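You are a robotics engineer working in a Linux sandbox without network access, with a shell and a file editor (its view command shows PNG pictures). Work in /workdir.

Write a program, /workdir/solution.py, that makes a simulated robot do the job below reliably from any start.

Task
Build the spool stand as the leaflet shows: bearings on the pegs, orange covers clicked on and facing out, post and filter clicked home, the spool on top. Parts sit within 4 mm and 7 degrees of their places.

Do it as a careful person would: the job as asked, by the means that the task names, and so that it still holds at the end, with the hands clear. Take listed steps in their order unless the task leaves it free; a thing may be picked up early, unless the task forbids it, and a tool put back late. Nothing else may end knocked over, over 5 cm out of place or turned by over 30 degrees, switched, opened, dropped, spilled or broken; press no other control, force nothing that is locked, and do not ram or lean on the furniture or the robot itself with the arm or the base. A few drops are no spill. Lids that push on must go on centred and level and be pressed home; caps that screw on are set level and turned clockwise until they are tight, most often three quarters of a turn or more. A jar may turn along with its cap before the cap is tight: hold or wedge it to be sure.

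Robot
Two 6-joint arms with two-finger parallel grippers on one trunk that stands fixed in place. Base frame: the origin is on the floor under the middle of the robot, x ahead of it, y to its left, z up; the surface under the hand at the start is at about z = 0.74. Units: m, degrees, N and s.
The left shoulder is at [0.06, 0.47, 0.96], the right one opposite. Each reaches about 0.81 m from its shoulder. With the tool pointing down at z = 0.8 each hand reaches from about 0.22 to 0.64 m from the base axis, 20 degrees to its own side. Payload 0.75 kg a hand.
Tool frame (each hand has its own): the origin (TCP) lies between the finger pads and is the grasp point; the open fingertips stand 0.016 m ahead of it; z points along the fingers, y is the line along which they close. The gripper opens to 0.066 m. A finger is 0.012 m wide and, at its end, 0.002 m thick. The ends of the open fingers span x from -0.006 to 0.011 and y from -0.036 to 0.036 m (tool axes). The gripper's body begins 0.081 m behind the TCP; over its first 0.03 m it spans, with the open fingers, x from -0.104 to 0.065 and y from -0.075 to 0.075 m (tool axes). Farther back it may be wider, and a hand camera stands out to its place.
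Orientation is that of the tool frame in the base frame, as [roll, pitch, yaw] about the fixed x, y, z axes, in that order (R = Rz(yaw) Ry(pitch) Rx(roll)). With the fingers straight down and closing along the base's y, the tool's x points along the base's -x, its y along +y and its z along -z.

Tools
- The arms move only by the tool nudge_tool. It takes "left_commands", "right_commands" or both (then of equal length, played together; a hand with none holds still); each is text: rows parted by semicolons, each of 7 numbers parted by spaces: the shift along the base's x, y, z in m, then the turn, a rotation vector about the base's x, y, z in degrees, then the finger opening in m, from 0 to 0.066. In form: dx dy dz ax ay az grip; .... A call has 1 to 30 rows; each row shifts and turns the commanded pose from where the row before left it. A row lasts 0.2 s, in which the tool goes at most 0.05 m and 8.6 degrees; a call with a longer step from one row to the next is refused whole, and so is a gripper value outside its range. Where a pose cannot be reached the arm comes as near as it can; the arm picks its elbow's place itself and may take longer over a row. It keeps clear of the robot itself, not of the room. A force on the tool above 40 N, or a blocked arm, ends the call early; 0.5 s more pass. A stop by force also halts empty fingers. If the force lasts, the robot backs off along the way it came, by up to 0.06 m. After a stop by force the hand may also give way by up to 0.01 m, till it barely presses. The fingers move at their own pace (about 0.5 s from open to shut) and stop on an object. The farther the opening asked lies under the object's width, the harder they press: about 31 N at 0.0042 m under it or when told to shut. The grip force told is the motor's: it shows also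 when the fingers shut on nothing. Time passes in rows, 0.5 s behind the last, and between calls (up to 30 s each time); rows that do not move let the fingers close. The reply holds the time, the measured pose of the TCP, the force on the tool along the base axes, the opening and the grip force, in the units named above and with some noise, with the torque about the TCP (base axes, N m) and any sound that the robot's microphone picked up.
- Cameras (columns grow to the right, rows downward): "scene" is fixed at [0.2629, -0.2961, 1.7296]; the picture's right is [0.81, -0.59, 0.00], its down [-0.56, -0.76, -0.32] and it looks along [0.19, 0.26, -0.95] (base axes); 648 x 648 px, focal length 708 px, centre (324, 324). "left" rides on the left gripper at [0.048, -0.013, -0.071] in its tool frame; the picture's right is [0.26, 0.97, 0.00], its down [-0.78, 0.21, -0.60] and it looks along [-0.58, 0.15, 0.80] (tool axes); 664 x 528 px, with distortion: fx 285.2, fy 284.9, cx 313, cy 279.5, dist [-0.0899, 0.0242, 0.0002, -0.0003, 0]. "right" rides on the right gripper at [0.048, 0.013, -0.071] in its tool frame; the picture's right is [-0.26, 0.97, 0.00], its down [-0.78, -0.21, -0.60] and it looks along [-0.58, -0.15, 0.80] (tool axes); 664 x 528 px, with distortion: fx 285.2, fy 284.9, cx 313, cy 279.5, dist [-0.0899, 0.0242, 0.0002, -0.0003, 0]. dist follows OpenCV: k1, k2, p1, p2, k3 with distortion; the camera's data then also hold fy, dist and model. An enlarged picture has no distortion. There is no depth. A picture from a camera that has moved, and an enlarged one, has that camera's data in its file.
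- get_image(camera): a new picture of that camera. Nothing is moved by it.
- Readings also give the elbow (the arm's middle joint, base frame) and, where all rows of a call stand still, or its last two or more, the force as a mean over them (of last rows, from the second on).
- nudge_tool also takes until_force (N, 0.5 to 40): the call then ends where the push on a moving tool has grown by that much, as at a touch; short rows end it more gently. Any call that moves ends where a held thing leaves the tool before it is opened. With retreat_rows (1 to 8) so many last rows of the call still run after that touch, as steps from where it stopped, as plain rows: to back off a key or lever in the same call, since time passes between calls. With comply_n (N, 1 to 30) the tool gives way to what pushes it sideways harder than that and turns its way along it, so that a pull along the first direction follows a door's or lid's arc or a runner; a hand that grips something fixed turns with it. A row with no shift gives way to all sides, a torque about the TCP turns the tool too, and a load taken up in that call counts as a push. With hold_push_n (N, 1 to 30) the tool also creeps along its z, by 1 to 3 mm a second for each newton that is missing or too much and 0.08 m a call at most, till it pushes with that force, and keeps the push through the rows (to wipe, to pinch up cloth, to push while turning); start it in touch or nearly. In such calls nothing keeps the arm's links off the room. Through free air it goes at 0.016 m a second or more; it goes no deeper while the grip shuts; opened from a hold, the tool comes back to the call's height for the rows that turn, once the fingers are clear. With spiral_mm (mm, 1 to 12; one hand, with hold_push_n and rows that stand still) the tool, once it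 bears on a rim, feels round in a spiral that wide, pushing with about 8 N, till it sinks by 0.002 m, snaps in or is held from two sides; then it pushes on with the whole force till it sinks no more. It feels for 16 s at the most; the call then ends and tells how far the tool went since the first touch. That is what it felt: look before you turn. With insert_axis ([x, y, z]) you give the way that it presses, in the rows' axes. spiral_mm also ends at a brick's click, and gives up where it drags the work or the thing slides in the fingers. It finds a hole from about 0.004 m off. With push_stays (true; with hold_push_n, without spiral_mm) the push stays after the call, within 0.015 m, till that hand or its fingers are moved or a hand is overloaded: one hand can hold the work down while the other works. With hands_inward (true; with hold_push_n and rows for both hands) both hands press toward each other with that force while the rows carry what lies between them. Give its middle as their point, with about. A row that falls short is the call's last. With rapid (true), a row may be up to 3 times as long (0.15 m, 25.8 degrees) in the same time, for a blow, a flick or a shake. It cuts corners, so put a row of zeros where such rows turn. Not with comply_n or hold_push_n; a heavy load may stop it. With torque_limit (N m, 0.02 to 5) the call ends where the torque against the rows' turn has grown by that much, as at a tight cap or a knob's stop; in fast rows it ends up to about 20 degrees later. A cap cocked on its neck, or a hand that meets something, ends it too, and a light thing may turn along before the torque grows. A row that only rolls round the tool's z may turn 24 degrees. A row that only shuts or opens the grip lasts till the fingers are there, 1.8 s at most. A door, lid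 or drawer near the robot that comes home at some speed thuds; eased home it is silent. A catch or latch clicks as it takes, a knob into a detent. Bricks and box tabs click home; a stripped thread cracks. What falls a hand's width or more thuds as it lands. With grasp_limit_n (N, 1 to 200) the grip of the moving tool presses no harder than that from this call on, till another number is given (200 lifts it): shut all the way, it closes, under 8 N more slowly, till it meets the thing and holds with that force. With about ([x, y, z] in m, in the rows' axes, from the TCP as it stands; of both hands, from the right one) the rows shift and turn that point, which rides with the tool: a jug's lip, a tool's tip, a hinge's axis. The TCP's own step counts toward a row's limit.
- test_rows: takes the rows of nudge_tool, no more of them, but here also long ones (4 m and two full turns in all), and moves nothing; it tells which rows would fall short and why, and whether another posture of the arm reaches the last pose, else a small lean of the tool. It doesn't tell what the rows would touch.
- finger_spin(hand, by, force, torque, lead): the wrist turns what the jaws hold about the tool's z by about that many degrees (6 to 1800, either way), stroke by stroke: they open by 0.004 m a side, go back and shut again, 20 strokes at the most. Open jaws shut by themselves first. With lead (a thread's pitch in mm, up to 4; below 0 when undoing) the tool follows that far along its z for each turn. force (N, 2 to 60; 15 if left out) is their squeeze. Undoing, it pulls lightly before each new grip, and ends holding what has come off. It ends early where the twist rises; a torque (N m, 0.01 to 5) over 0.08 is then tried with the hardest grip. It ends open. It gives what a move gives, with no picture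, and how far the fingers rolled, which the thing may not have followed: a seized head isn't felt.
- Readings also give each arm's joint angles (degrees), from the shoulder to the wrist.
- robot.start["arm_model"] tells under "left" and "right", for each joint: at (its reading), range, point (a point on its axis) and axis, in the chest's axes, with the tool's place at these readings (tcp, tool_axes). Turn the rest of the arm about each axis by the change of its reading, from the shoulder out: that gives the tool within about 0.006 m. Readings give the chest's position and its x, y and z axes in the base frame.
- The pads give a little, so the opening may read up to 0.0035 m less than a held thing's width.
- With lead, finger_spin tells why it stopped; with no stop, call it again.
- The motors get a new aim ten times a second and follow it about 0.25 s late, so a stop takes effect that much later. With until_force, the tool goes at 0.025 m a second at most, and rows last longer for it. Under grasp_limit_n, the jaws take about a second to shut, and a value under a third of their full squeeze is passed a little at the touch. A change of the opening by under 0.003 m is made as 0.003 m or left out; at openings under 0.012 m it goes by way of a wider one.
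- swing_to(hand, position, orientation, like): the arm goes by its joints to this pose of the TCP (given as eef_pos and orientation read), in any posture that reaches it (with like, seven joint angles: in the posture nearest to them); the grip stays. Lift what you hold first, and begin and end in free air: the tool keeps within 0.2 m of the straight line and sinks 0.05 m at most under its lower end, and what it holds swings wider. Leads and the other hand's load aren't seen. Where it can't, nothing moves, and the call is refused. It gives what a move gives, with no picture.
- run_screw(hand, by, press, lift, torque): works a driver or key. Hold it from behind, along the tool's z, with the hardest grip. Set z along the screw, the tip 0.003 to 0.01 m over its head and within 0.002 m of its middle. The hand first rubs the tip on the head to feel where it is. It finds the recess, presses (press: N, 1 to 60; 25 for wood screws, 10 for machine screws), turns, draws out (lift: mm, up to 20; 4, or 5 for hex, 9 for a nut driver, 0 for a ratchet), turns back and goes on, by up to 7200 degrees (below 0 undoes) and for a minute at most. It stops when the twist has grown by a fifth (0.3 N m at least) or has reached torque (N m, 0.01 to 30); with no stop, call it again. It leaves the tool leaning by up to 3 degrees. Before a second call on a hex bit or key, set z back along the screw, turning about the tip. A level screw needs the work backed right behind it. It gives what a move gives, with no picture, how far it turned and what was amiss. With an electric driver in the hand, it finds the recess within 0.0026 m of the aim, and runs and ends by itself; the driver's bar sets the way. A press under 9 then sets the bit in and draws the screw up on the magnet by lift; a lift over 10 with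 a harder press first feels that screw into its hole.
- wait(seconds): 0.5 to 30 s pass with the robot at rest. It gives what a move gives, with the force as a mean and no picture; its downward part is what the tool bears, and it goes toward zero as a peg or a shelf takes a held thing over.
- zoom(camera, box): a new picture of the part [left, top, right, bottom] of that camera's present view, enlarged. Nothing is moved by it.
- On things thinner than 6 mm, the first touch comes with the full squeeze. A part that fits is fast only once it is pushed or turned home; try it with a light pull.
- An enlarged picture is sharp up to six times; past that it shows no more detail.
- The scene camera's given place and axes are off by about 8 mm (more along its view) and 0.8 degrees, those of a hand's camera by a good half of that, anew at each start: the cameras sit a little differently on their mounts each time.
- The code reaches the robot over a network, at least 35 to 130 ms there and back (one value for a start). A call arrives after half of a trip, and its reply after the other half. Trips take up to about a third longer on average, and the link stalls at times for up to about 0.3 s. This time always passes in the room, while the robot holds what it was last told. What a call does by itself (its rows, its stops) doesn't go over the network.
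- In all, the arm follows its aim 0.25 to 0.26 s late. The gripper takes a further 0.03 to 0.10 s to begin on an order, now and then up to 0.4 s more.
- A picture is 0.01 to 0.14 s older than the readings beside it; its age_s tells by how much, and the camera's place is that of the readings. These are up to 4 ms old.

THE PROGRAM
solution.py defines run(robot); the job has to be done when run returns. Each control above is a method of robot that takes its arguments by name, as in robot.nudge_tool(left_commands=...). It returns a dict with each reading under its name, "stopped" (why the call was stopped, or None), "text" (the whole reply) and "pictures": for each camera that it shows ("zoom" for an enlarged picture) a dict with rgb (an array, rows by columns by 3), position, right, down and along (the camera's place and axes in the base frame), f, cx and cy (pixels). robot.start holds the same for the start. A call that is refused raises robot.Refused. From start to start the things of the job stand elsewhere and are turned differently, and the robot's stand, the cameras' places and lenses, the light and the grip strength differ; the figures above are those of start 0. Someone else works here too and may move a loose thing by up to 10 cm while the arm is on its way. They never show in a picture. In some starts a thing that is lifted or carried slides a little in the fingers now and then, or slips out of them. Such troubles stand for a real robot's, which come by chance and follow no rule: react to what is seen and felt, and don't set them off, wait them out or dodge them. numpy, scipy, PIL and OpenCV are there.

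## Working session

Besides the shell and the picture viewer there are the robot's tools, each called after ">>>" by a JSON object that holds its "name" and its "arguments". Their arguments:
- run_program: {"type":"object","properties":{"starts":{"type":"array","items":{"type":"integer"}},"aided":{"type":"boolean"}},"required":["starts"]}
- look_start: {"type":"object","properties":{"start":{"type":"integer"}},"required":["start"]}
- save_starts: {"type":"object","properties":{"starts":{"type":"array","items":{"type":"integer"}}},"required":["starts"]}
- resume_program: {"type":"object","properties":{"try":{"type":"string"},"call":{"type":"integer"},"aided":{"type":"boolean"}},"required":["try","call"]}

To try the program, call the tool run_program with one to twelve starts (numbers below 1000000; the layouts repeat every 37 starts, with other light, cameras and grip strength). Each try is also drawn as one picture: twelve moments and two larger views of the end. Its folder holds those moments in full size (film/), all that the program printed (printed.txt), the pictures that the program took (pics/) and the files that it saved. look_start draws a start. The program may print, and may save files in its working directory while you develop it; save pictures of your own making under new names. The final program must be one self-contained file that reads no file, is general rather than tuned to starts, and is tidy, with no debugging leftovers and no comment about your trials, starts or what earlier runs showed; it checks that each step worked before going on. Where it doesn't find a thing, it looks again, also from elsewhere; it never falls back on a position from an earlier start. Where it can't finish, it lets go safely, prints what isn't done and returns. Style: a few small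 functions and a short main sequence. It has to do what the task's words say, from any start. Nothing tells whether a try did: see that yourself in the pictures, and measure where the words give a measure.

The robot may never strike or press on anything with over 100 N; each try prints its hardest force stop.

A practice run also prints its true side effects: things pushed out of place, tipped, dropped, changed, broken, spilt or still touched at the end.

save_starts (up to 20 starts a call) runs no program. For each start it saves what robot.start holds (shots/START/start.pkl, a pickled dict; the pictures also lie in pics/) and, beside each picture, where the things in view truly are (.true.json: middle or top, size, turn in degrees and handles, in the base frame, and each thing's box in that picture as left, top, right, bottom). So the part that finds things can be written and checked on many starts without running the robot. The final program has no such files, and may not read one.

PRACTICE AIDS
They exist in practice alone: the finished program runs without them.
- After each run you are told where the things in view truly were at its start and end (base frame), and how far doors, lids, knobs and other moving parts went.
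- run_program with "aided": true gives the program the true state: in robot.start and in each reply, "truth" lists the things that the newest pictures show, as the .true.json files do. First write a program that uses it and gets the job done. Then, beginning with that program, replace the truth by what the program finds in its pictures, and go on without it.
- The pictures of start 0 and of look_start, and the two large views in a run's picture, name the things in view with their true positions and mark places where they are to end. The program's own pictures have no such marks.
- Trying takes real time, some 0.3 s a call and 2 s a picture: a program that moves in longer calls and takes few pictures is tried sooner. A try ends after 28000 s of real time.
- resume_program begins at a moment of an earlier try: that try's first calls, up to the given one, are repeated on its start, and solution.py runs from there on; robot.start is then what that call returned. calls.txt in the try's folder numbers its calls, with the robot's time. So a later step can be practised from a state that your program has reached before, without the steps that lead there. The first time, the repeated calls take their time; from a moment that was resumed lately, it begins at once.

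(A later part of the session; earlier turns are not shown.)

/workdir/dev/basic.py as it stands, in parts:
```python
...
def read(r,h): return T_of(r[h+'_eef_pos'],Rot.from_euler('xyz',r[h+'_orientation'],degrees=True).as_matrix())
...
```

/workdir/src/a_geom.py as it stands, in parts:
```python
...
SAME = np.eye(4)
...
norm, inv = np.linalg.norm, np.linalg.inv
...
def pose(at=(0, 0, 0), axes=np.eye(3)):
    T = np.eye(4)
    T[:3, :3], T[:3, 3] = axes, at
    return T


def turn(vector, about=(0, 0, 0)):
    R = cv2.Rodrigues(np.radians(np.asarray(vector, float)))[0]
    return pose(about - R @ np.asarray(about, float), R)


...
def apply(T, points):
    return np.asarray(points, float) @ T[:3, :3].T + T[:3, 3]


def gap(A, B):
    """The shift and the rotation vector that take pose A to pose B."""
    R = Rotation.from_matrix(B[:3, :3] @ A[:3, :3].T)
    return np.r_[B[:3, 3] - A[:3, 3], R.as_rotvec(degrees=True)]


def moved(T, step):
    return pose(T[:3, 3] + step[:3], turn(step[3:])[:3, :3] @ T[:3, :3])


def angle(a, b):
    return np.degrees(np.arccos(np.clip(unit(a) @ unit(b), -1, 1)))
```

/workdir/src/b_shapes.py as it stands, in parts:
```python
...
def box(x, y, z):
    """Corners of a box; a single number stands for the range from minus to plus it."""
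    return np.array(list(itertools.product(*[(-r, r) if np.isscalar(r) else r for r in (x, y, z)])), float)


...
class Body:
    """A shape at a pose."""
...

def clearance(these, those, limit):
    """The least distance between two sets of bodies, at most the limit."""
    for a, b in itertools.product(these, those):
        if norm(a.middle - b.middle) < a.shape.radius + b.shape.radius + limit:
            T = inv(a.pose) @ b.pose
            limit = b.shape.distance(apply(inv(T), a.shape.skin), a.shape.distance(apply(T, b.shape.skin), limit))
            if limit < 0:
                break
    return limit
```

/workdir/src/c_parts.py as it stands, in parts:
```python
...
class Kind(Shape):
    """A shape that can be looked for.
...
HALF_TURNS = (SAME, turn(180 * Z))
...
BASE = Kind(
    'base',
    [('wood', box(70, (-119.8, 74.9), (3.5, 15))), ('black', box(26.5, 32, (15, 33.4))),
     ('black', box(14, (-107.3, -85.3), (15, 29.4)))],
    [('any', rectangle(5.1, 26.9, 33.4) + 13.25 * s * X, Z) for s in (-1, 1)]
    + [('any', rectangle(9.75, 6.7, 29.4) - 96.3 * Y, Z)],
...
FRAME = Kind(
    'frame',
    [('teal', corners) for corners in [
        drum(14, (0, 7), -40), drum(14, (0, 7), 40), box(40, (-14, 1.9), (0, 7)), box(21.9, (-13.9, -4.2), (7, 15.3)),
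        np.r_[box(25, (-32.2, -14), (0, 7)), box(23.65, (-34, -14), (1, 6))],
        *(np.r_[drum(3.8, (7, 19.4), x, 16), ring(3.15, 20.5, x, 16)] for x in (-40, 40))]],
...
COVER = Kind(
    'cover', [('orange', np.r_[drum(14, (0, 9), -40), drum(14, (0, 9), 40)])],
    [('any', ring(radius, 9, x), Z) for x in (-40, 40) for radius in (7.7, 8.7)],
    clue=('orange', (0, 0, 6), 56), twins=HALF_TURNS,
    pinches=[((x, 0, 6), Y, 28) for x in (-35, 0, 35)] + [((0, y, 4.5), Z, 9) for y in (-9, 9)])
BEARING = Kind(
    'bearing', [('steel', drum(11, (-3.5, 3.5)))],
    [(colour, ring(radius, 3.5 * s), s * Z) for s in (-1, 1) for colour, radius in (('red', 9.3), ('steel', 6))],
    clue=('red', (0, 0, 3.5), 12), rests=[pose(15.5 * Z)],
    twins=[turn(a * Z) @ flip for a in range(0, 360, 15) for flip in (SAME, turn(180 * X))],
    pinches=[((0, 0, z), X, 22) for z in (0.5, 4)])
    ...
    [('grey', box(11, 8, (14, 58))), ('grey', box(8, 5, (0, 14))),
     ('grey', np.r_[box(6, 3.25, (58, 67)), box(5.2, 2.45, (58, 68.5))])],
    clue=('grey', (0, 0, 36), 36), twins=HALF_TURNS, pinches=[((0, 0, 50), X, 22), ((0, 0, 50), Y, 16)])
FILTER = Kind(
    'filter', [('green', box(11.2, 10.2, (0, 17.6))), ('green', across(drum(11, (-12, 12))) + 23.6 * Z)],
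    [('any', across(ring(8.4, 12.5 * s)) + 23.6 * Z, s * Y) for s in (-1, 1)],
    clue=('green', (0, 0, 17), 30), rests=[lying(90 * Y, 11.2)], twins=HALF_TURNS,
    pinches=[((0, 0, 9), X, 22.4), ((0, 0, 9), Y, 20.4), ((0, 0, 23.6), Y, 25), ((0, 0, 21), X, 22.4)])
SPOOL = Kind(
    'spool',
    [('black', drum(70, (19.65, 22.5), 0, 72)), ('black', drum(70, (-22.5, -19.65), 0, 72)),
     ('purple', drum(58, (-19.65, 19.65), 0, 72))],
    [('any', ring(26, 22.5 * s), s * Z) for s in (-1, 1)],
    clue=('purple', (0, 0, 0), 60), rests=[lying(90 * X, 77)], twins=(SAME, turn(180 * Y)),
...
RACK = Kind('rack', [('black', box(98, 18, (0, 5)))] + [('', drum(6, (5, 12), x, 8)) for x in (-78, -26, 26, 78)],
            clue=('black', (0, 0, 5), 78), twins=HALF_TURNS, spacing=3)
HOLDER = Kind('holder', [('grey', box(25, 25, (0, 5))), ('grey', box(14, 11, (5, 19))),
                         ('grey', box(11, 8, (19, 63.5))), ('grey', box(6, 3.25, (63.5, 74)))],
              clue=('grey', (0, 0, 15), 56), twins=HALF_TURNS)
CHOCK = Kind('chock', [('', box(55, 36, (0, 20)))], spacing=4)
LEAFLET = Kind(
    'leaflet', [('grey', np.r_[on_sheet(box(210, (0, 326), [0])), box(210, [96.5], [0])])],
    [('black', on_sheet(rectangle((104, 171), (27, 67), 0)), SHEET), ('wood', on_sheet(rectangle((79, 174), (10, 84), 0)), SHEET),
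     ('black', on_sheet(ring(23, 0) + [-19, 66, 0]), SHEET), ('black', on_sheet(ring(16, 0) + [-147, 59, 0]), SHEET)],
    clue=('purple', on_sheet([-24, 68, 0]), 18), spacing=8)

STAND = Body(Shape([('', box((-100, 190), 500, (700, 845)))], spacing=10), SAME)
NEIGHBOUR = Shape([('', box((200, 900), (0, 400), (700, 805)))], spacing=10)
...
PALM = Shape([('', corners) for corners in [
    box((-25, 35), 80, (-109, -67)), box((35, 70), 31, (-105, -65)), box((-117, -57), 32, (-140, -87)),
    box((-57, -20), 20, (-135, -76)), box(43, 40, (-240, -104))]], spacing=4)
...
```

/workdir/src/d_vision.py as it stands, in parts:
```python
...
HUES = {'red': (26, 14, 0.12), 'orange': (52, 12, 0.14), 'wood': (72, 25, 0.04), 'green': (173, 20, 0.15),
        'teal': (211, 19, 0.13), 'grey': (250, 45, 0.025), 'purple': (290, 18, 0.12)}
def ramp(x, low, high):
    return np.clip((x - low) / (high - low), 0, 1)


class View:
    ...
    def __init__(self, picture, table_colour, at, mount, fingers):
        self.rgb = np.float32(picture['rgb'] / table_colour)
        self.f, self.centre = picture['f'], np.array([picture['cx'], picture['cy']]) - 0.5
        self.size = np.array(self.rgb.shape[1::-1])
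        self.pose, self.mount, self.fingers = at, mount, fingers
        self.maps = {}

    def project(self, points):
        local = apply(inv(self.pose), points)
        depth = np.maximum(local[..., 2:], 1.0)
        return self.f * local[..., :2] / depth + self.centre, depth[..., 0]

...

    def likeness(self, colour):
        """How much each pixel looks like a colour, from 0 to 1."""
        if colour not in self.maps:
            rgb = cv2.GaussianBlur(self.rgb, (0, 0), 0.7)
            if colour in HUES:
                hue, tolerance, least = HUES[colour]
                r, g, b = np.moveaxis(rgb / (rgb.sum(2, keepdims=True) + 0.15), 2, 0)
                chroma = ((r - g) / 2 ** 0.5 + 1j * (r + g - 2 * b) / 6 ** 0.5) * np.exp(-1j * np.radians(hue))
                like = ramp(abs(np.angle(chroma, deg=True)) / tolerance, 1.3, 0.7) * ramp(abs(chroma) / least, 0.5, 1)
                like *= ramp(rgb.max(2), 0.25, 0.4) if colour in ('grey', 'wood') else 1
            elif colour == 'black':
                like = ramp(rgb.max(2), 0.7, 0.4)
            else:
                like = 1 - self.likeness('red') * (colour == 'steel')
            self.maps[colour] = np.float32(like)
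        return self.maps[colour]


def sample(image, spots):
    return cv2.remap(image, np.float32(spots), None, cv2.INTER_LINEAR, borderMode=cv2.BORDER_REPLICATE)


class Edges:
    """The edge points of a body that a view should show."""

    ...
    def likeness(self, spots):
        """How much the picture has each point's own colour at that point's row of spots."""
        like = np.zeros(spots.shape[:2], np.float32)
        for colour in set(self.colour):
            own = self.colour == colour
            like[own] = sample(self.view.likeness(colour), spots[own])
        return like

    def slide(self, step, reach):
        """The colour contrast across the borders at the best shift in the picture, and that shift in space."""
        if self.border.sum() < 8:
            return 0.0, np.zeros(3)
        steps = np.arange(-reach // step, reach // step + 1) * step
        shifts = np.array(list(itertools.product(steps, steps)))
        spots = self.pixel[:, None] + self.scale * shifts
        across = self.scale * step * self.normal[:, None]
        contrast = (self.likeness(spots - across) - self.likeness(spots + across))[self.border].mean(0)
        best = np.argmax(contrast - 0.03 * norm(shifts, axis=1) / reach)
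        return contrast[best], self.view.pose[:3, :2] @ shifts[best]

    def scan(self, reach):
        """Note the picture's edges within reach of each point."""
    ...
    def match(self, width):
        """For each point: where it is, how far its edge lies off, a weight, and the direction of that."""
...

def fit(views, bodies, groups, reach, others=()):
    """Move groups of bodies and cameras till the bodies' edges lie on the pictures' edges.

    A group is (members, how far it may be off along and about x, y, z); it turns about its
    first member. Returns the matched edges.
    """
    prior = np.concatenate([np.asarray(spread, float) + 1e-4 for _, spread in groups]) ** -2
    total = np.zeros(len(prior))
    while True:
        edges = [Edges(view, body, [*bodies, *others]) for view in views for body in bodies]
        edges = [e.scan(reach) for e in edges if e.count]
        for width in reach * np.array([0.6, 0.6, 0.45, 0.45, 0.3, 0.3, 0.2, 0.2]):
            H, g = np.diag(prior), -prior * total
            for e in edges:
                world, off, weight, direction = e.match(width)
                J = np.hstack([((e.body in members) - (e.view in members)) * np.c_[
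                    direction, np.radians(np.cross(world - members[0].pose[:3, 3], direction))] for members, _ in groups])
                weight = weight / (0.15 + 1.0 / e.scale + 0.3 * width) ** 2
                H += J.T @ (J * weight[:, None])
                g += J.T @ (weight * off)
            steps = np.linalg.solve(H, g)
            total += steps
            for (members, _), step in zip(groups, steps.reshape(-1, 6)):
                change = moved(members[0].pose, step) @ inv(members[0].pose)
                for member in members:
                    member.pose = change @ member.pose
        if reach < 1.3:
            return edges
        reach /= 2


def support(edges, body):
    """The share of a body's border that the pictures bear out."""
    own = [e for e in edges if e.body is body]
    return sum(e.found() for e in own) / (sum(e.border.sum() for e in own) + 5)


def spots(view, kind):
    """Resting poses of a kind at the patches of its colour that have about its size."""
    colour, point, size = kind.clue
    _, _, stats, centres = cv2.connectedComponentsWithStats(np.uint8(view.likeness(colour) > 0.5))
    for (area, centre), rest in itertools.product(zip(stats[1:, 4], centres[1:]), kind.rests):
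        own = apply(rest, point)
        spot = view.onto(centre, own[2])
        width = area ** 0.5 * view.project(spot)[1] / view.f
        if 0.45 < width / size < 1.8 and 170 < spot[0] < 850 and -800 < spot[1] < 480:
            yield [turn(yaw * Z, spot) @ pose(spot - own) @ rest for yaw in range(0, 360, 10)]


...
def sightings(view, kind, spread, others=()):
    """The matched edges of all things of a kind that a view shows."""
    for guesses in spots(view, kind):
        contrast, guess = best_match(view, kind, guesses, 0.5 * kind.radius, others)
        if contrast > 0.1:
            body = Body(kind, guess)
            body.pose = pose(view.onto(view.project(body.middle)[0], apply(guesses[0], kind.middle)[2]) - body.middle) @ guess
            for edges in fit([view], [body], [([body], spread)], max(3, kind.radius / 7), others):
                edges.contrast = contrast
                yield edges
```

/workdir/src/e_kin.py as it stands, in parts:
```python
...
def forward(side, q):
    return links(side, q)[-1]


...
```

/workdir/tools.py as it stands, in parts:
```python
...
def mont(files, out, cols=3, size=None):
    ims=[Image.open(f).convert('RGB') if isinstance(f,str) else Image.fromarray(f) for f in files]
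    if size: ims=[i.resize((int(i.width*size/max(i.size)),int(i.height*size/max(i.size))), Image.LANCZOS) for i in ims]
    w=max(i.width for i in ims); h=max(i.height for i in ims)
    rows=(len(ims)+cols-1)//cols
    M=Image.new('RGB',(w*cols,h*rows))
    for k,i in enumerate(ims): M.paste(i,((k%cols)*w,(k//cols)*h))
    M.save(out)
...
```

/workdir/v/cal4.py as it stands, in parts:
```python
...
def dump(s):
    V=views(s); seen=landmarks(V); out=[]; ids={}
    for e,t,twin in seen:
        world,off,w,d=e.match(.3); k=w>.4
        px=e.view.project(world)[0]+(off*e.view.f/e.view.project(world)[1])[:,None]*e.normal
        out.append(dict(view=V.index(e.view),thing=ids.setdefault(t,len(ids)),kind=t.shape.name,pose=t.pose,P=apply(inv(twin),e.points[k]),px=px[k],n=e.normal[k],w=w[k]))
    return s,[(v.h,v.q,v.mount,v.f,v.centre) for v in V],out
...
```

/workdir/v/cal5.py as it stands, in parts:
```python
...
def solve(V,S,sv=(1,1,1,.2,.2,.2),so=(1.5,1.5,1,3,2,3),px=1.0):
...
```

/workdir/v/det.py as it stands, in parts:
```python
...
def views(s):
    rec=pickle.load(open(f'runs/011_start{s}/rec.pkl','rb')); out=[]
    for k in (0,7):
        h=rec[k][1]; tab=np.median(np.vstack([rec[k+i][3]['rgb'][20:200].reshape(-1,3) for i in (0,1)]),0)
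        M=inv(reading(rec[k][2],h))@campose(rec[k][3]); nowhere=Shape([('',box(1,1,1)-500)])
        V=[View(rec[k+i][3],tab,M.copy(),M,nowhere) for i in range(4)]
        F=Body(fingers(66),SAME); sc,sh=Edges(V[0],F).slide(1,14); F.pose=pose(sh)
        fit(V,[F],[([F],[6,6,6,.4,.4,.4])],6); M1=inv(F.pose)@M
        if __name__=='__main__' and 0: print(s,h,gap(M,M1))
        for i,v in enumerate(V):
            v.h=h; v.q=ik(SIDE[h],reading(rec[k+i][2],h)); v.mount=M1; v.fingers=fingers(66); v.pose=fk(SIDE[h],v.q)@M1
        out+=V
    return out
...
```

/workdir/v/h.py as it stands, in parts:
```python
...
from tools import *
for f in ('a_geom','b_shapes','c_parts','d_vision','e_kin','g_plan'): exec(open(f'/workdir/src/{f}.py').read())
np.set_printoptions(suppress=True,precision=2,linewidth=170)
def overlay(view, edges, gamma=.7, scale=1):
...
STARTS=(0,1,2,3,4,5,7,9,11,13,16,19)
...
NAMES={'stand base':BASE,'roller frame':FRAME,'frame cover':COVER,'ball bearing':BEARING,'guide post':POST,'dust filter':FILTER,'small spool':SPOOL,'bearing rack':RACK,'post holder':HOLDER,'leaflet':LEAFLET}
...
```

View /workdir/v/a.png

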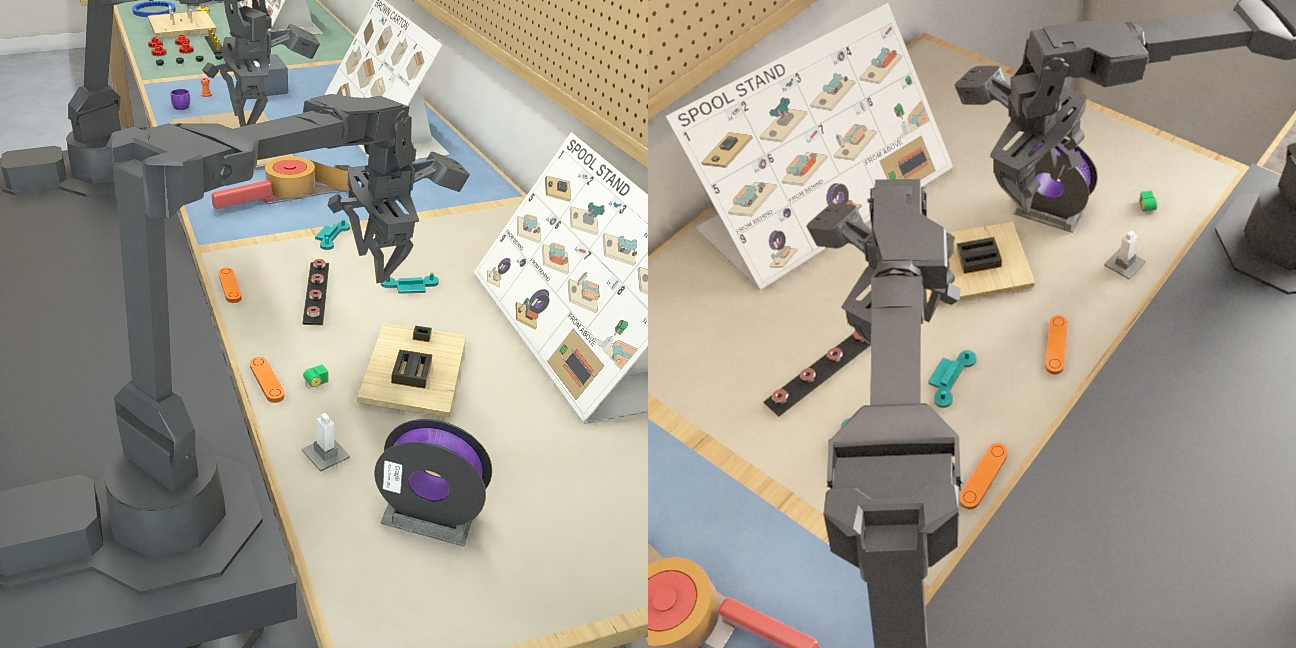

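```bash
cd /workdir && python3 - <<'EOF'
s=open('src/c_parts.py').read()
s=s.replace("box((-100, 190), 500, (700, 845))","box((-100, 172), 500, (700, 834))").replace("box((-25, 35), 80, (-109, -67))","box((-25, 35), 80, (-109, -75))")
s=s.replace("""HOLDER = Kind('holder', [('grey', box(25, 25, (0, 5))), ('grey', box(14, 11, (5, 19))),
                         ('grey', box(11, 8, (19, 63.5))), ('grey', box(6, 3.25, (63.5, 74)))],
              clue=('grey', (0, 0, 15), 56), twins=HALF_TURNS)
CHOCK = Kind('chock', [('', box(55, 36, (0, 20)))], spacing=4)
""","""HOLDER_SOLIDS = [('grey', box(25, 25, (0, 5))), ('grey', box(14, 11, (5, 19)))]
HOLDER = Kind('holder', HOLDER_SOLIDS)
HELD_POST = Kind('post in its holder', [*HOLDER_SOLIDS, ('grey', box(11, 8, (19, 63.5))), ('grey', box(6, 3.25, (63.5, 74)))],
                 clue=('grey', (0, 0, 15), 56))
CHOCK = Kind('chock', [('', box(55, 36, (0, 20)))], spacing=4)
""")
open('src/c_parts.py','w').write(s)
s=open('src/d_vision.py').read()
a=s.index('def fit('); b=s.index('def support')
s=s[:a]+'''def fit(views, bodies, groups, reach, others=()):
    """Move groups of bodies and cameras till the bodies' edges lie on the pictures' edges.

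    A group is (members, a pose, how far they may be off along and about its axes).
    Returns the matched edges.
    """
    prior = np.concatenate([np.asarray(spread, float) + 1e-4 for _, _, spread in groups]) ** -2
    total = np.zeros(len(prior))
    while True:
        edges = [Edges(view, body, [*bodies, *others]) for view in views for body in bodies]
        edges = [e.scan(reach) for e in edges if e.count]
        for width in reach * np.array([0.6, 0.6, 0.45, 0.45, 0.3, 0.3, 0.2, 0.2]):
            H, g = np.diag(prior), -prior * total
            for e in edges:
                world, off, weight, direction = e.match(width)
                J = np.hstack([((e.body in members) - (e.view in members)) * np.c_[
                    direction @ pivot[:3, :3], np.radians(np.cross(world - pivot[:3, 3], direction)) @ pivot[:3, :3]]
                    for members, pivot, _ in groups])
                weight = weight / (0.15 + 1.0 / e.scale + 0.3 * width) ** 2
                H += J.T @ (J * weight[:, None])
                g += J.T @ (weight * off)
            steps = np.linalg.solve(H, g)
            total += steps
            for (members, pivot, _), step in zip(groups, steps.reshape(-1, 6)):
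                shift_all(members, pivot @ moved(SAME, step) @ inv(pivot))
        if reach < 1.3:
            return edges
        reach /= 2


'''+s[b:]
s=s.replace("[([body], spread)]","[([body], pose(body.middle), spread)]")
open('src/d_vision.py','w').write(s)
s=open('src/b_shapes.py').read()
s=s.replace('''def clearance(''','''def shift_all(bodies, change):
    for body in bodies:
        body.pose = change @ body.pose


def clearance(''')
open('src/b_shapes.py','w').write(s)
s=open('v/det.py').read()
s=s.replace("[([F],[6,6,6,.4,.4,.4])]","[([F],SAME,[6,6,6,.4,.4,.4])]")
open('v/det.py','w').write(s)
EOF
cat > src/f_survey.py <<'EOF'


# ------------------------------------------------------------------ survey

ON_TABLE = [10, 10, 2, 0.5, 0.5, 8]
COUNTS = {BASE: 1, SPOOL: 1, RACK: 1, FRAME: 2, COVER: 2}


def landmarks(views):
    """The clear sightings in views that may be centimetres off, as (edges, thing, twin)."""
    seen = []
    for kind, count in COUNTS.items():
        found = [e for view in views for e in sightings(view, kind, [20, 20, 20, 5, 5, 10]) if e.count > 0.6 * e.whole]
        things = []
        for e in sorted(found, key=lambda e: -support([e], e.body)):
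            if support([e], e.body) < 0.75:
                break
            alike = [(norm(gap(thing.pose, e.body.pose @ twin) * [1, 1, 0, 0, 0, 1.5]), thing, twin)
                     for thing in things for twin in kind.twins]
            distance, thing, twin = min(alike, key=lambda a: a[0], default=(np.inf, None, None))
            if distance < 60:
                seen.append((e, thing, twin))
            elif len(things) < count:
                own = e.body.pose @ inv(kind.rests[0])
                yaw = np.degrees(np.arctan2(own[1, 1], own[0, 1])) - 90
                things.append(Body(kind, pose(e.body.pose[:3, 3] * [1, 1, 0]) @ turn(yaw * Z) @ kind.rests[0]))
                seen.append((e, things[-1], SAME))
    return seen


def calibrate(arms, views):
    """Find how far each joint is from its reading: all views have to agree on what lies where on the table."""
    marks = []
    for e, thing, twin in landmarks(views):
        world, off, weight, _ = e.match(0.3)
        pixel, depth = e.view.project(world)
        pixel += (off * e.view.f / depth)[:, None] * e.normal
        marks.append((e, thing, apply(inv(twin), e.points), pixel, 8 * weight / e.count ** 0.5))
    things = {thing: thing.pose for _, thing, *_ in marks}
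    spread = np.r_[np.tile([1.0, 0.8, 0.8, 2.5, 1.5, 2.5], 2), np.tile([1, 1, 1, 0.2, 0.2, 0.2], len(views)), np.full(3 * len(things), 100)]

    def misfit(x):
        offsets, shakes, slides = np.split(x * spread, [12, 12 + 6 * len(views)])
        for arm, offset in zip(arms, offsets.reshape(2, 6)):
            arm.offsets = offset
        for view, shake in zip(views, shakes.reshape(-1, 6)):
            view.pose = moved(forward(view.arm.side, view.reading + view.arm.offsets) @ view.mount, shake)
        for (thing, start), (dx, dy, yaw) in zip(things.items(), slides.reshape(-1, 3)):
            thing.pose = moved(start, [dx, dy, 0, 0, 0, yaw])
        return np.concatenate([x, *(((e.view.project(apply(thing.pose, points))[0] - pixel) * e.normal).sum(1) * weight
                                    for e, thing, points, pixel, weight in marks)])
    misfit(least_squares(misfit, np.zeros(len(spread)), loss='soft_l1', max_nfev=25).x)


def find(views, kind, known):
    """The things of a kind that the views show and that aren't inside known ones, as (support, body), best first."""
    found = []
    for view in views:
        for e in sightings(view, kind, ON_TABLE, known):
            body = e.body
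            if support([e], body) > 0.3 and e.count > 0.4 * e.whole and clearance([body], known, 0) > -3:
                edges = fit(views, [body], [([body], pose(body.middle), ON_TABLE)], 3, known)
                found.append((support(edges, body), body))
    best = []
    for share, body in sorted(found, key=lambda f: -f[0]):
        if all(norm(body.middle - other.middle) > 15 for _, other in best):
            best.append((share, body))
    return best
EOF
sed -i "s#'e_kin','g_plan'): #'e_kin','f_survey','g_plan'): #" v/h.py
cat > v/sur.py <<'EOF'
from det import *
import multiprocessing as mp
class A: pass
def one(s):
    V=views(s); arms=[A(),A()]; T=things(s); o=[]
    for a,sd in zip(arms,(-1,1)): a.side=sd
    for v in V: v.arm=arms[v.h=='right']; v.reading=v.q
    t0=time.time(); calibrate(arms,V); o.append('%d %.0fs %s %s'%(s,time.time()-t0,arms[0].offsets.round(1),arms[1].offsets.round(1)))
    pickle.dump([v.pose for v in V],open(f'v/pose{s}.pkl','wb'))
    known=[]
    for kind,n in ((BASE,1),(SPOOL,1),(LEAFLET,1),(RACK,1),(FRAME,2),(COVER,2),(FILTER,1),(HELD_POST,1),(BEARING,4)):
        t0=time.time(); f=find(V,kind,known); known+=[b for _,b in f[:n]]
        kk=HOLDER if kind is HELD_POST else kind
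        o.append(kind.name[:4]+' %.0fs '%(time.time()-t0)+' '.join('%.2f/%.0f'%(c,min([norm((b.middle-1e3*np.array(t['centre']))[:2]) for t in T if NAMES.get(t['name']) is kk]+[999])) for c,b in f[:n+1]))
    print(' | '.join(o),flush=True)
cv2.setNumThreads(1)
with mp.Pool(2) as p: p.map(one,list(map(int,sys.argv[1:])) or STARTS,1)
EOF
export OMP_NUM_THREADS=1 OPENBLAS_NUM_THREADS=1; time python3 v/sur.py
```

```text
0 15s [ 1.7 -0.  -0.1 -3.8  0.6 -4.2] [-0.5 -0.1 -0.2 -0.1  2.9 -0.7] | base 6s 0.88/7 0.22/158 | spoo 1s 0.76/10 0.31/50 | leaf 2s 0.57/8 0.46/89 | rack 2s 0.91/633 0.84/2 | fram 2s 0.90/5 0.88/3 | cove 2s 0.99/3 0.99/2 0.39/882 | filt 1s 0.77/8 | post 5s 0.69/8 0.21/859 | bear 3s 0.44/2 0.41/2 0.40/1 0.37/2
1 17s [ 0.4 -0.1  0.  -0.9 -2.3 -2.9] [ 0.1 -0.  -0.  -1.2 -1.4 -2. ] | base 9s 0.91/6 0.36/504 | spoo 1s 0.73/7 0.31/47 | leaf 3s 0.56/16 0.54/15 | rack 2s 0.85/8 0.40/880 | fram 2s 0.92/6 0.92/7 | cove 3s 0.99/6 0.95/6 0.40/746 | filt 0s 0.85/5 | post 2s  | bear 3s 0.51/8 0.48/7 0.46/7 0.45/8
2 17s [-0.3 -0.1  0.1 -1.4  0.6 -1.3] [-0.  -0.3  0.1  1.1 -1.4 -2. ] | base 7s 0.77/6 0.31/331 | spoo 1s 0.86/7 | leaf 2s 0.60/999 0.33/999 | rack 2s 0.86/5 0.61/25 | fram 3s 0.91/7 0.91/6 | cove 4s 0.99/4 0.98/5 0.38/404 | filt 1s 0.73/7 | post 4s 0.50/5 | bear 2s 0.41/6 0.39/5 0.38/6 0.35/6
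3 18s [-2.3 -0.4 -0.3  5.9  0.2  0.3] [ 0.1 -0.5  0.4 -2.3 -0.1  1.4] | base 6s 0.94/6 0.42/37 | spoo 1s 0.83/8 | leaf 2s 0.61/999 0.58/999 | rack 1s 0.87/7 0.32/427 | fram 3s 0.93/8 0.89/6 0.20/22 | cove 5s 0.99/4 0.92/8 0.38/743 | filt 1s 0.80/8 | post 5s 0.78/7 | bear 3s 0.46/7 0.41/9 0.41/6 0.41/3
4 18s [-0.9 -0.1  0.3 -0.2  3.9 -1.9] [-0.1 -0.6  0.5  2.6 -0.9 -2.6] | base 9s 0.75/7 0.35/595 | spoo 1s 0.62/5 0.17/35 | leaf 2s 0.55/14 | rack 2s 0.84/8 0.50/44 | fram 4s 0.92/12 0.86/10 | cove 0s 0.97/3 0.97/9 | filt 1s 0.60/5 | post 5s 0.58/3 | bear 2s 0.53/6 0.49/11 0.44/7 0.37/12
5 16s [ 0.8  0.1 -0.3 -3.2  0.9 -2.5] [ 0.6 -0.2 -0.1 -1.4  0.1 -4. ] | base 6s 0.87/1 0.39/108 | spoo 2s 0.91/1 | leaf 3s 0.61/4 | rack 2s 0.84/1 | fram 2s 0.94/1 0.91/2 | cove 2s 0.99/1 0.98/1 0.43/701 | filt 1s 0.86/1 | post 4s 0.77/1 0.19/832 | bear 3s 0.48/1 0.46/1 0.45/4 0.44/3
9 15s [-0.9 -0.2 -0.3  2.9 -2.5 -2.5] [-1.4 -0.5  0.3 -0.1  0.2  2.5] | base 9s 0.83/11 0.22/22 | spoo 1s 0.75/12 | leaf 3s 0.57/14 0.52/28 | rack 2s 0.83/14 0.65/520 | fram 3s 0.89/18 0.88/11 | cove 2s 0.99/9 0.98/14 0.46/666 | filt 1s 0.88/7 | post 4s 0.76/7 | bear 4s 0.41/12 0.40/13 0.37/13 0.36/15
7 19s [-0.2 -0.5 -0.6  2.2 -0.8  3.3] [-0.6 -0.4 -0.1 -0.6  1.9 -1.6] | base 9s 0.94/5 0.22/567 | spoo 1s 0.85/8 0.35/50 | leaf 3s 0.49/22 0.42/44 | rack 2s 0.92/440 0.86/690 | fram 3s 0.81/4 0.78/5 | cove 3s 0.99/8 0.99/3 0.33/536 | filt 0s 0.50/18 | post 5s 0.36/19 0.18/732 | bear 4s 0.38/7 0.36/6 0.36/6 0.35/6
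11 15s [-0.8 -0.  -0.6  1.1 -0.3  1.2] [-2.3 -0.3  0.   4.2  0.2  2.3] | base 7s 0.88/6 0.63/335 | spoo 1s 0.78/5 0.25/20 | leaf 2s 0.51/15 | rack 1s 0.83/10 | fram 4s 0.90/10 0.88/11 | cove 2s 0.99/8 0.99/8 0.42/807 | filt 1s 0.70/5 | post 4s 0.22/865 | bear 4s 0.48/9 0.42/10 0.41/11 0.40/11
13 14s [-0.1  0.3 -0.9  0.6 -0.7 -1. ] [-0.1  0.2 -0.6 -1.4  0.2  0.2] | base 7s 0.59/6 0.31/393 | spoo 1s 0.75/6 | leaf 3s 0.62/8 0.46/20 | rack 2s 0.84/10 0.25/848 | fram 3s 0.95/8 0.91/8 | cove 2s 0.99/7 0.98/6 0.41/742 | filt 1s 0.55/7 | post 4s 0.51/5 0.32/600 | bear 4s 0.45/9 0.45/9 0.45/9 0.42/10
19 15s [-0.8 -0.  -0.3 -0.3  1.1 -2.4] [ 0.2 -0.2 -0.1  0.6 -2.3  1.8] | base 8s 0.79/8 0.34/32 | spoo 1s 0.89/8 | leaf 3s 0.49/11 0.45/18 | rack 2s 0.81/9 0.67/578 | fram 2s 0.90/3 0.89/6 | cove 2s 0.99/6 0.98/5 0.46/465 | filt 1s 0.77/10 | post 4s 0.79/7 | bear 4s 0.47/7 0.42/10 0.42/10 0.41/8
16 17s [-0.1 -0.2 -0.3  0.1  0.3  3.3] [-1.6 -0.5  0.1  3.3  1.3 -0.9] | base 7s 0.91/2 0.51/466 | spoo 1s 0.88/5 0.40/47 | leaf 2s 0.65/6 0.62/15 | rack 2s 0.85/3 0.52/677 | fram 3s 0.93/1 0.90/4 | cove 4s 0.99/1 0.99/1 0.50/548 | filt 1s 0.83/2 | post 7s 0.85/3 | bear 3s 0.46/4 0.45/2 0.43/2 0.41/3
real	4m23.119s
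user	8m35.882s
sys	0m2.315s
```

```bash
cd /workdir && cat > v/k.py <<'EOF'
from det import *
ims=[]
for s in (1,11,7,2):
    V=views(s); P=pickle.load(open(f'v/pose{s}.pkl','rb'))
    for v,p in zip(V,P): v.pose=p
    c=[1e3*np.array(t['centre']) for t in things(s) if t['name']=='post holder'][0]; n=0
    for v in V[4:]:
        u,d=v.project(c+[0,0,20]); u=u.astype(int)
        if (u>0).all() and (u<v.size).all() and n<3:
            n+=1; M=np.float32([[2.5,0,110-2.5*u[0]],[0,2.5,110-2.5*u[1]]])
            ims+=[cv2.warpAffine(overlay(v,[]),M,(220,220)),cv2.warpAffine(np.uint8(np.dstack([v.likeness('grey')]*3)*255),M,(220,220))]
    ims+=[np.zeros((220,220,3),np.uint8)]*(2*(3-n))
mont(ims,'v/a.png',6)
EOF
python3 v/k.py
```

```text
(no output)
```

View /workdir/v/a.png

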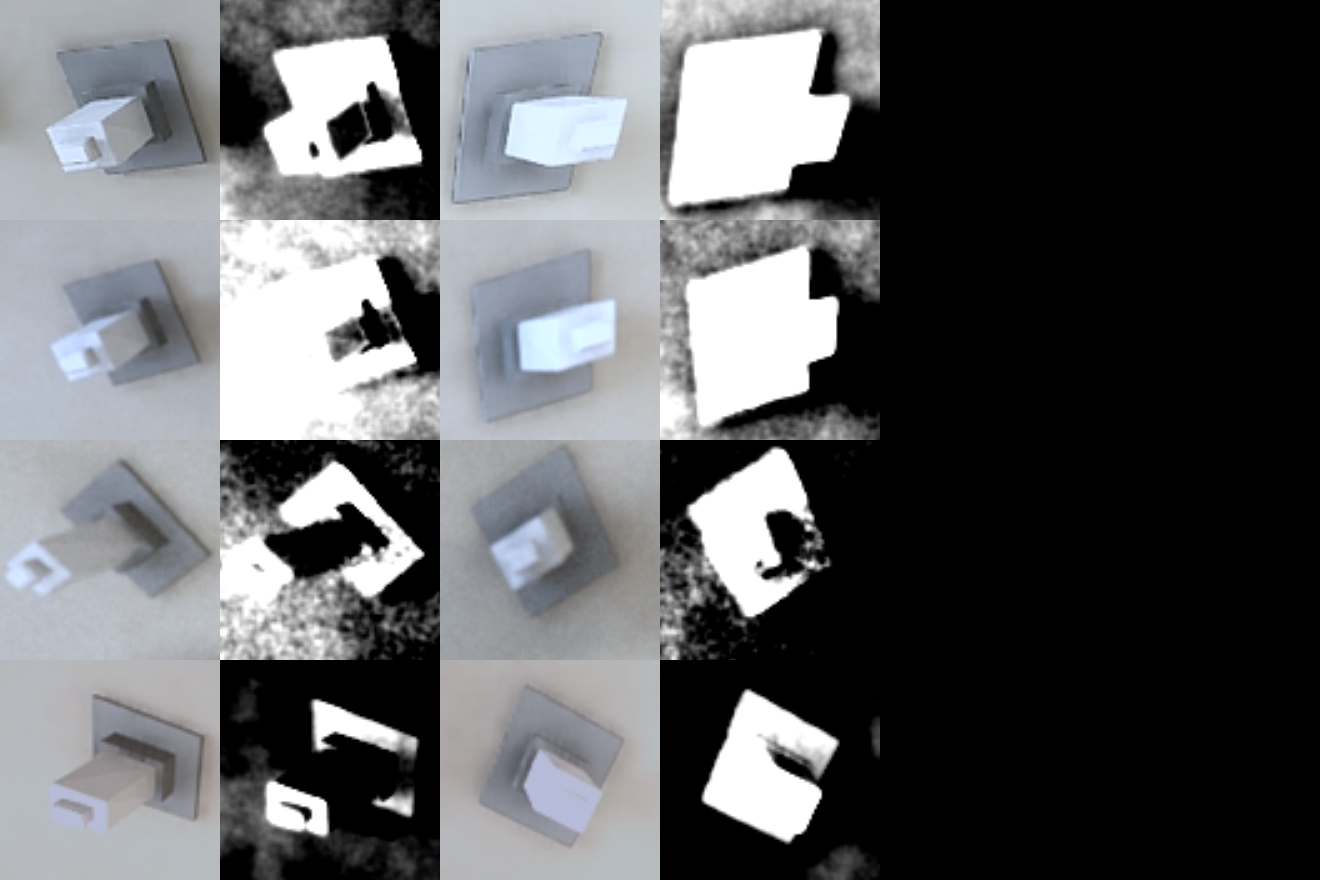

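```bash
cd /workdir && python3 - <<'EOF'
s=open('src/d_vision.py').read()
a=s.index('    def likeness(self, colour)'); b=s.index('def sample')
s=s[:a]+'''    def likeness(self, colour):
        """How much each pixel looks like a colour, from 0 to 1."""
        if colour not in self.maps:
            rgb = self.soft
            if colour == 'grey':
                rgb = rgb / (cv2.medianBlur(np.uint8(np.clip(rgb, 0, 1.7) * 150), 121) / 150 + 0.01)
            r, g, b = np.moveaxis(rgb / (rgb.sum(2, keepdims=True) + 0.15), 2, 0)
            chroma = (r - g) / 2 ** 0.5 + 1j * (r + g - 2 * b) / 6 ** 0.5
            lit = ramp(self.soft.max(2), 0.25, 0.4)
            if colour in HUES:
                hue, tolerance, least = HUES[colour]
                off = abs(np.angle(chroma * np.exp(-1j * np.radians(hue)), deg=True))
                like = ramp(off / tolerance, 1.3, 0.7) * ramp(abs(chroma) / least, 0.5, 1) * (lit if least < 0.1 else 1)
            elif colour == 'black':
                like = ramp(rgb.max(2), 0.7, 0.4)
            elif colour == 'pale':
                like = ramp(abs(chroma), 0.14, 0.09) * lit
            else:
                like = 1 - self.likeness('red') if colour == 'steel' else np.ones_like(lit)
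            self.maps[colour] = np.float32(like)
        return self.maps[colour]


'''+s[b:]
s=s.replace("        self.f, self.centre","        self.soft = cv2.GaussianBlur(self.rgb, (0, 0), 0.7)\n        self.f, self.centre")
s=s.replace("""        contrast = (self.likeness(spots - across) - self.likeness(spots + across))[self.border].mean(0)
""","""        inner, outer = self.likeness(spots - across), self.likeness(spots + across)
        change = ((sample(self.view.soft, spots - across) - sample(self.view.soft, spots + across)) ** 2).sum(2)
        contrast = (inner - outer + 0.5 * inner * outer * change / (change + 0.15 ** 2))[self.border].mean(0)
""")
open('src/d_vision.py','w').write(s)
s=open('src/c_parts.py').read()
s=s.replace("('grey', box","('pale', box").replace("('grey', np.r_","('pale', np.r_")
open('src/c_parts.py','w').write(s)
s=open('src/f_survey.py').read()
s=s.replace("found.append((support(edges, body), body))","found.append((support(edges, body, 0.5 * e.whole), body))")
open('src/f_survey.py','w').write(s)
s=open('src/d_vision.py').read()
s=s.replace("def support(edges, body):","def support(edges, body, doubt=5):").replace("for e in own) + 5)","for e in own) + doubt)")
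s=s.replace("170 < spot[0] < 850 and -800 < spot[1] < 480","215 < spot[0] < 850 and -750 < spot[1] < 430")
open('src/d_vision.py','w').write(s)
s=open('v/sur.py').read()
s=s.replace("t0=time.time(); calibrate(arms,V); o.append('%d %.0fs %s %s'%(s,time.time()-t0,arms[0].offsets.round(1),arms[1].offsets.round(1)))\n    pickle.dump([v.pose for v in V],open(f'v/pose{s}.pkl','wb'))","o.append(str(s))\n    for v,p in zip(V,pickle.load(open(f'v/pose{s}.pkl','rb'))): v.pose=p")
s=s.replace("known=[]","known=[STAND]")
open('v/sur.py','w').write(s)
EOF
export OMP_NUM_THREADS=1 OPENBLAS_NUM_THREADS=1; time python3 v/sur.py
```

```text
0 | base 15s 0.71/7 0.18/158 | spoo 2s 0.63/10 0.24/50 | leaf 3s 0.49/7 0.36/54 | rack 2s 0.71/2 0.26/553 | fram 4s 0.71/3 0.69/5 | cove 5s 0.81/3 0.65/2 0.17/882 | filt 1s 0.56/8 | post 15s 0.51/8 0.20/363 | bear 6s 0.38/2 0.37/2 0.35/1 0.32/2
1 | base 21s 0.75/6 0.24/504 | spoo 4s 0.56/7 0.23/47 | leaf 5s 0.41/130 0.36/46 | rack 4s 0.73/8 0.29/519 | fram 4s 0.73/6 0.70/7 | cove 5s 0.76/6 0.74/6 0.14/29 | filt 1s 0.67/5 | post 23s 0.60/5 0.29/408 | bear 6s 0.45/8 0.42/7 0.41/7 0.40/8 0.38/409
2 | base 21s 0.60/6 0.26/331 | spoo 4s 0.65/7 | leaf 5s 0.53/999 0.19/999 | rack 4s 0.70/5 0.49/25 | fram 8s 0.77/7 0.77/6 | cove 4s 0.72/4 0.64/5 0.19/394 | filt 1s 0.58/7 | post 24s 0.47/5 | bear 4s 0.35/6 0.32/5 0.32/6 0.28/6
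3 | base 16s 0.72/6 0.17/370 | spoo 3s 0.58/8 | leaf 6s 0.56/999 0.40/999 | rack 3s 0.73/7 0.23/427 | fram 8s 0.78/8 0.75/6 | cove 11s 0.79/4 0.76/8 0.20/743 | filt 1s 0.60/8 | post 27s 0.63/6 0.19/156 | bear 5s 0.39/7 0.38/6 0.37/9 0.32/3
4 | base 14s 0.59/7 0.21/595 | spoo 2s 0.43/5 0.11/35 | leaf 2s 0.47/14 0.19/433 | rack 2s 0.71/8 0.42/44 | fram 7s 0.79/12 0.74/10 | cove 1s 0.51/3 0.46/9 | filt 1s 0.41/4 | post 22s 0.44/3 | bear 4s 0.44/6 0.41/11 0.34/7 0.31/12
5 | base 17s 0.71/1 0.28/108 | spoo 4s 0.68/1 | leaf 5s 0.51/13 0.30/237 | rack 3s 0.72/1 | fram 5s 0.75/2 0.72/1 | cove 3s 0.69/1 0.65/1 0.17/701 | filt 1s 0.66/1 | post 13s 0.54/1 0.21/378 | bear 4s 0.43/1 0.40/1 0.40/4 0.38/3
7 | base 18s 0.72/5 0.15/567 | spoo 2s 0.62/8 0.25/50 | leaf 4s 0.40/14 0.20/418 | rack 3s 0.69/7 0.27/439 | fram 5s 0.65/5 0.63/4 | cove 6s 0.77/8 0.68/3 0.16/38 | filt 1s 0.28/18 | post 19s 0.58/6 | bear 6s 0.34/7 0.33/6 0.31/6 0.29/6
9 | base 21s 0.69/11 0.18/22 | spoo 3s 0.62/12 | leaf 4s 0.53/14 0.44/33 | rack 3s 0.72/14 0.53/39 | fram 6s 0.75/18 0.71/11 | cove 5s 0.73/9 0.70/14 0.17/666 | filt 1s 0.67/7 | post 20s 0.56/7 0.05/236 | bear 7s 0.36/12 0.33/13 0.32/14 0.31/15
11 | base 18s 0.71/6 0.09/324 | spoo 3s 0.59/5 0.19/20 | leaf 4s 0.42/15 | rack 2s 0.72/10 | fram 8s 0.77/10 0.73/11 | cove 5s 0.75/8 0.66/8 0.17/807 | filt 2s 0.54/5 | post 21s 0.58/3 | bear 6s 0.43/9 0.38/10 0.35/11 0.35/11
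13 | base 17s 0.46/6 0.25/393 | spoo 3s 0.55/6 | leaf 4s 0.48/10 0.40/47 | rack 3s 0.71/10 | fram 6s 0.81/8 0.76/8 | cove 4s 0.78/7 0.66/6 0.18/742 | filt 1s 0.46/3 | post 13s 0.43/5 0.21/389 | bear 6s 0.40/9 0.40/9 0.40/9 0.37/10
16 | base 15s 0.70/2 0.18/313 | spoo 3s 0.65/5 0.27/47 | leaf 4s 0.52/8 0.35/228 | rack 3s 0.73/3 0.20/513 | fram 6s 0.79/1 0.78/4 | cove 6s 0.75/1 0.67/1 0.25/548 | filt 1s 0.58/2 | post 23s 0.69/3 0.22/611 | bear 5s 0.41/4 0.40/2 0.38/2 0.37/3
19 | base 20s 0.64/8 0.27/32 | spoo 3s 0.66/8 | leaf 4s 0.19/83 0.14/228 | rack 4s 0.70/9 0.50/28 | fram 4s 0.72/6 0.63/3 | cove 3s 0.68/6 0.62/5 | filt 1s 0.53/10 | post 17s 0.63/7 0.16/467 | bear 8s 0.42/7 0.38/10 0.38/10 0.36/8 0.25/312
real	6m41.909s
user	12m58.500s
sys	0m3.893s
```

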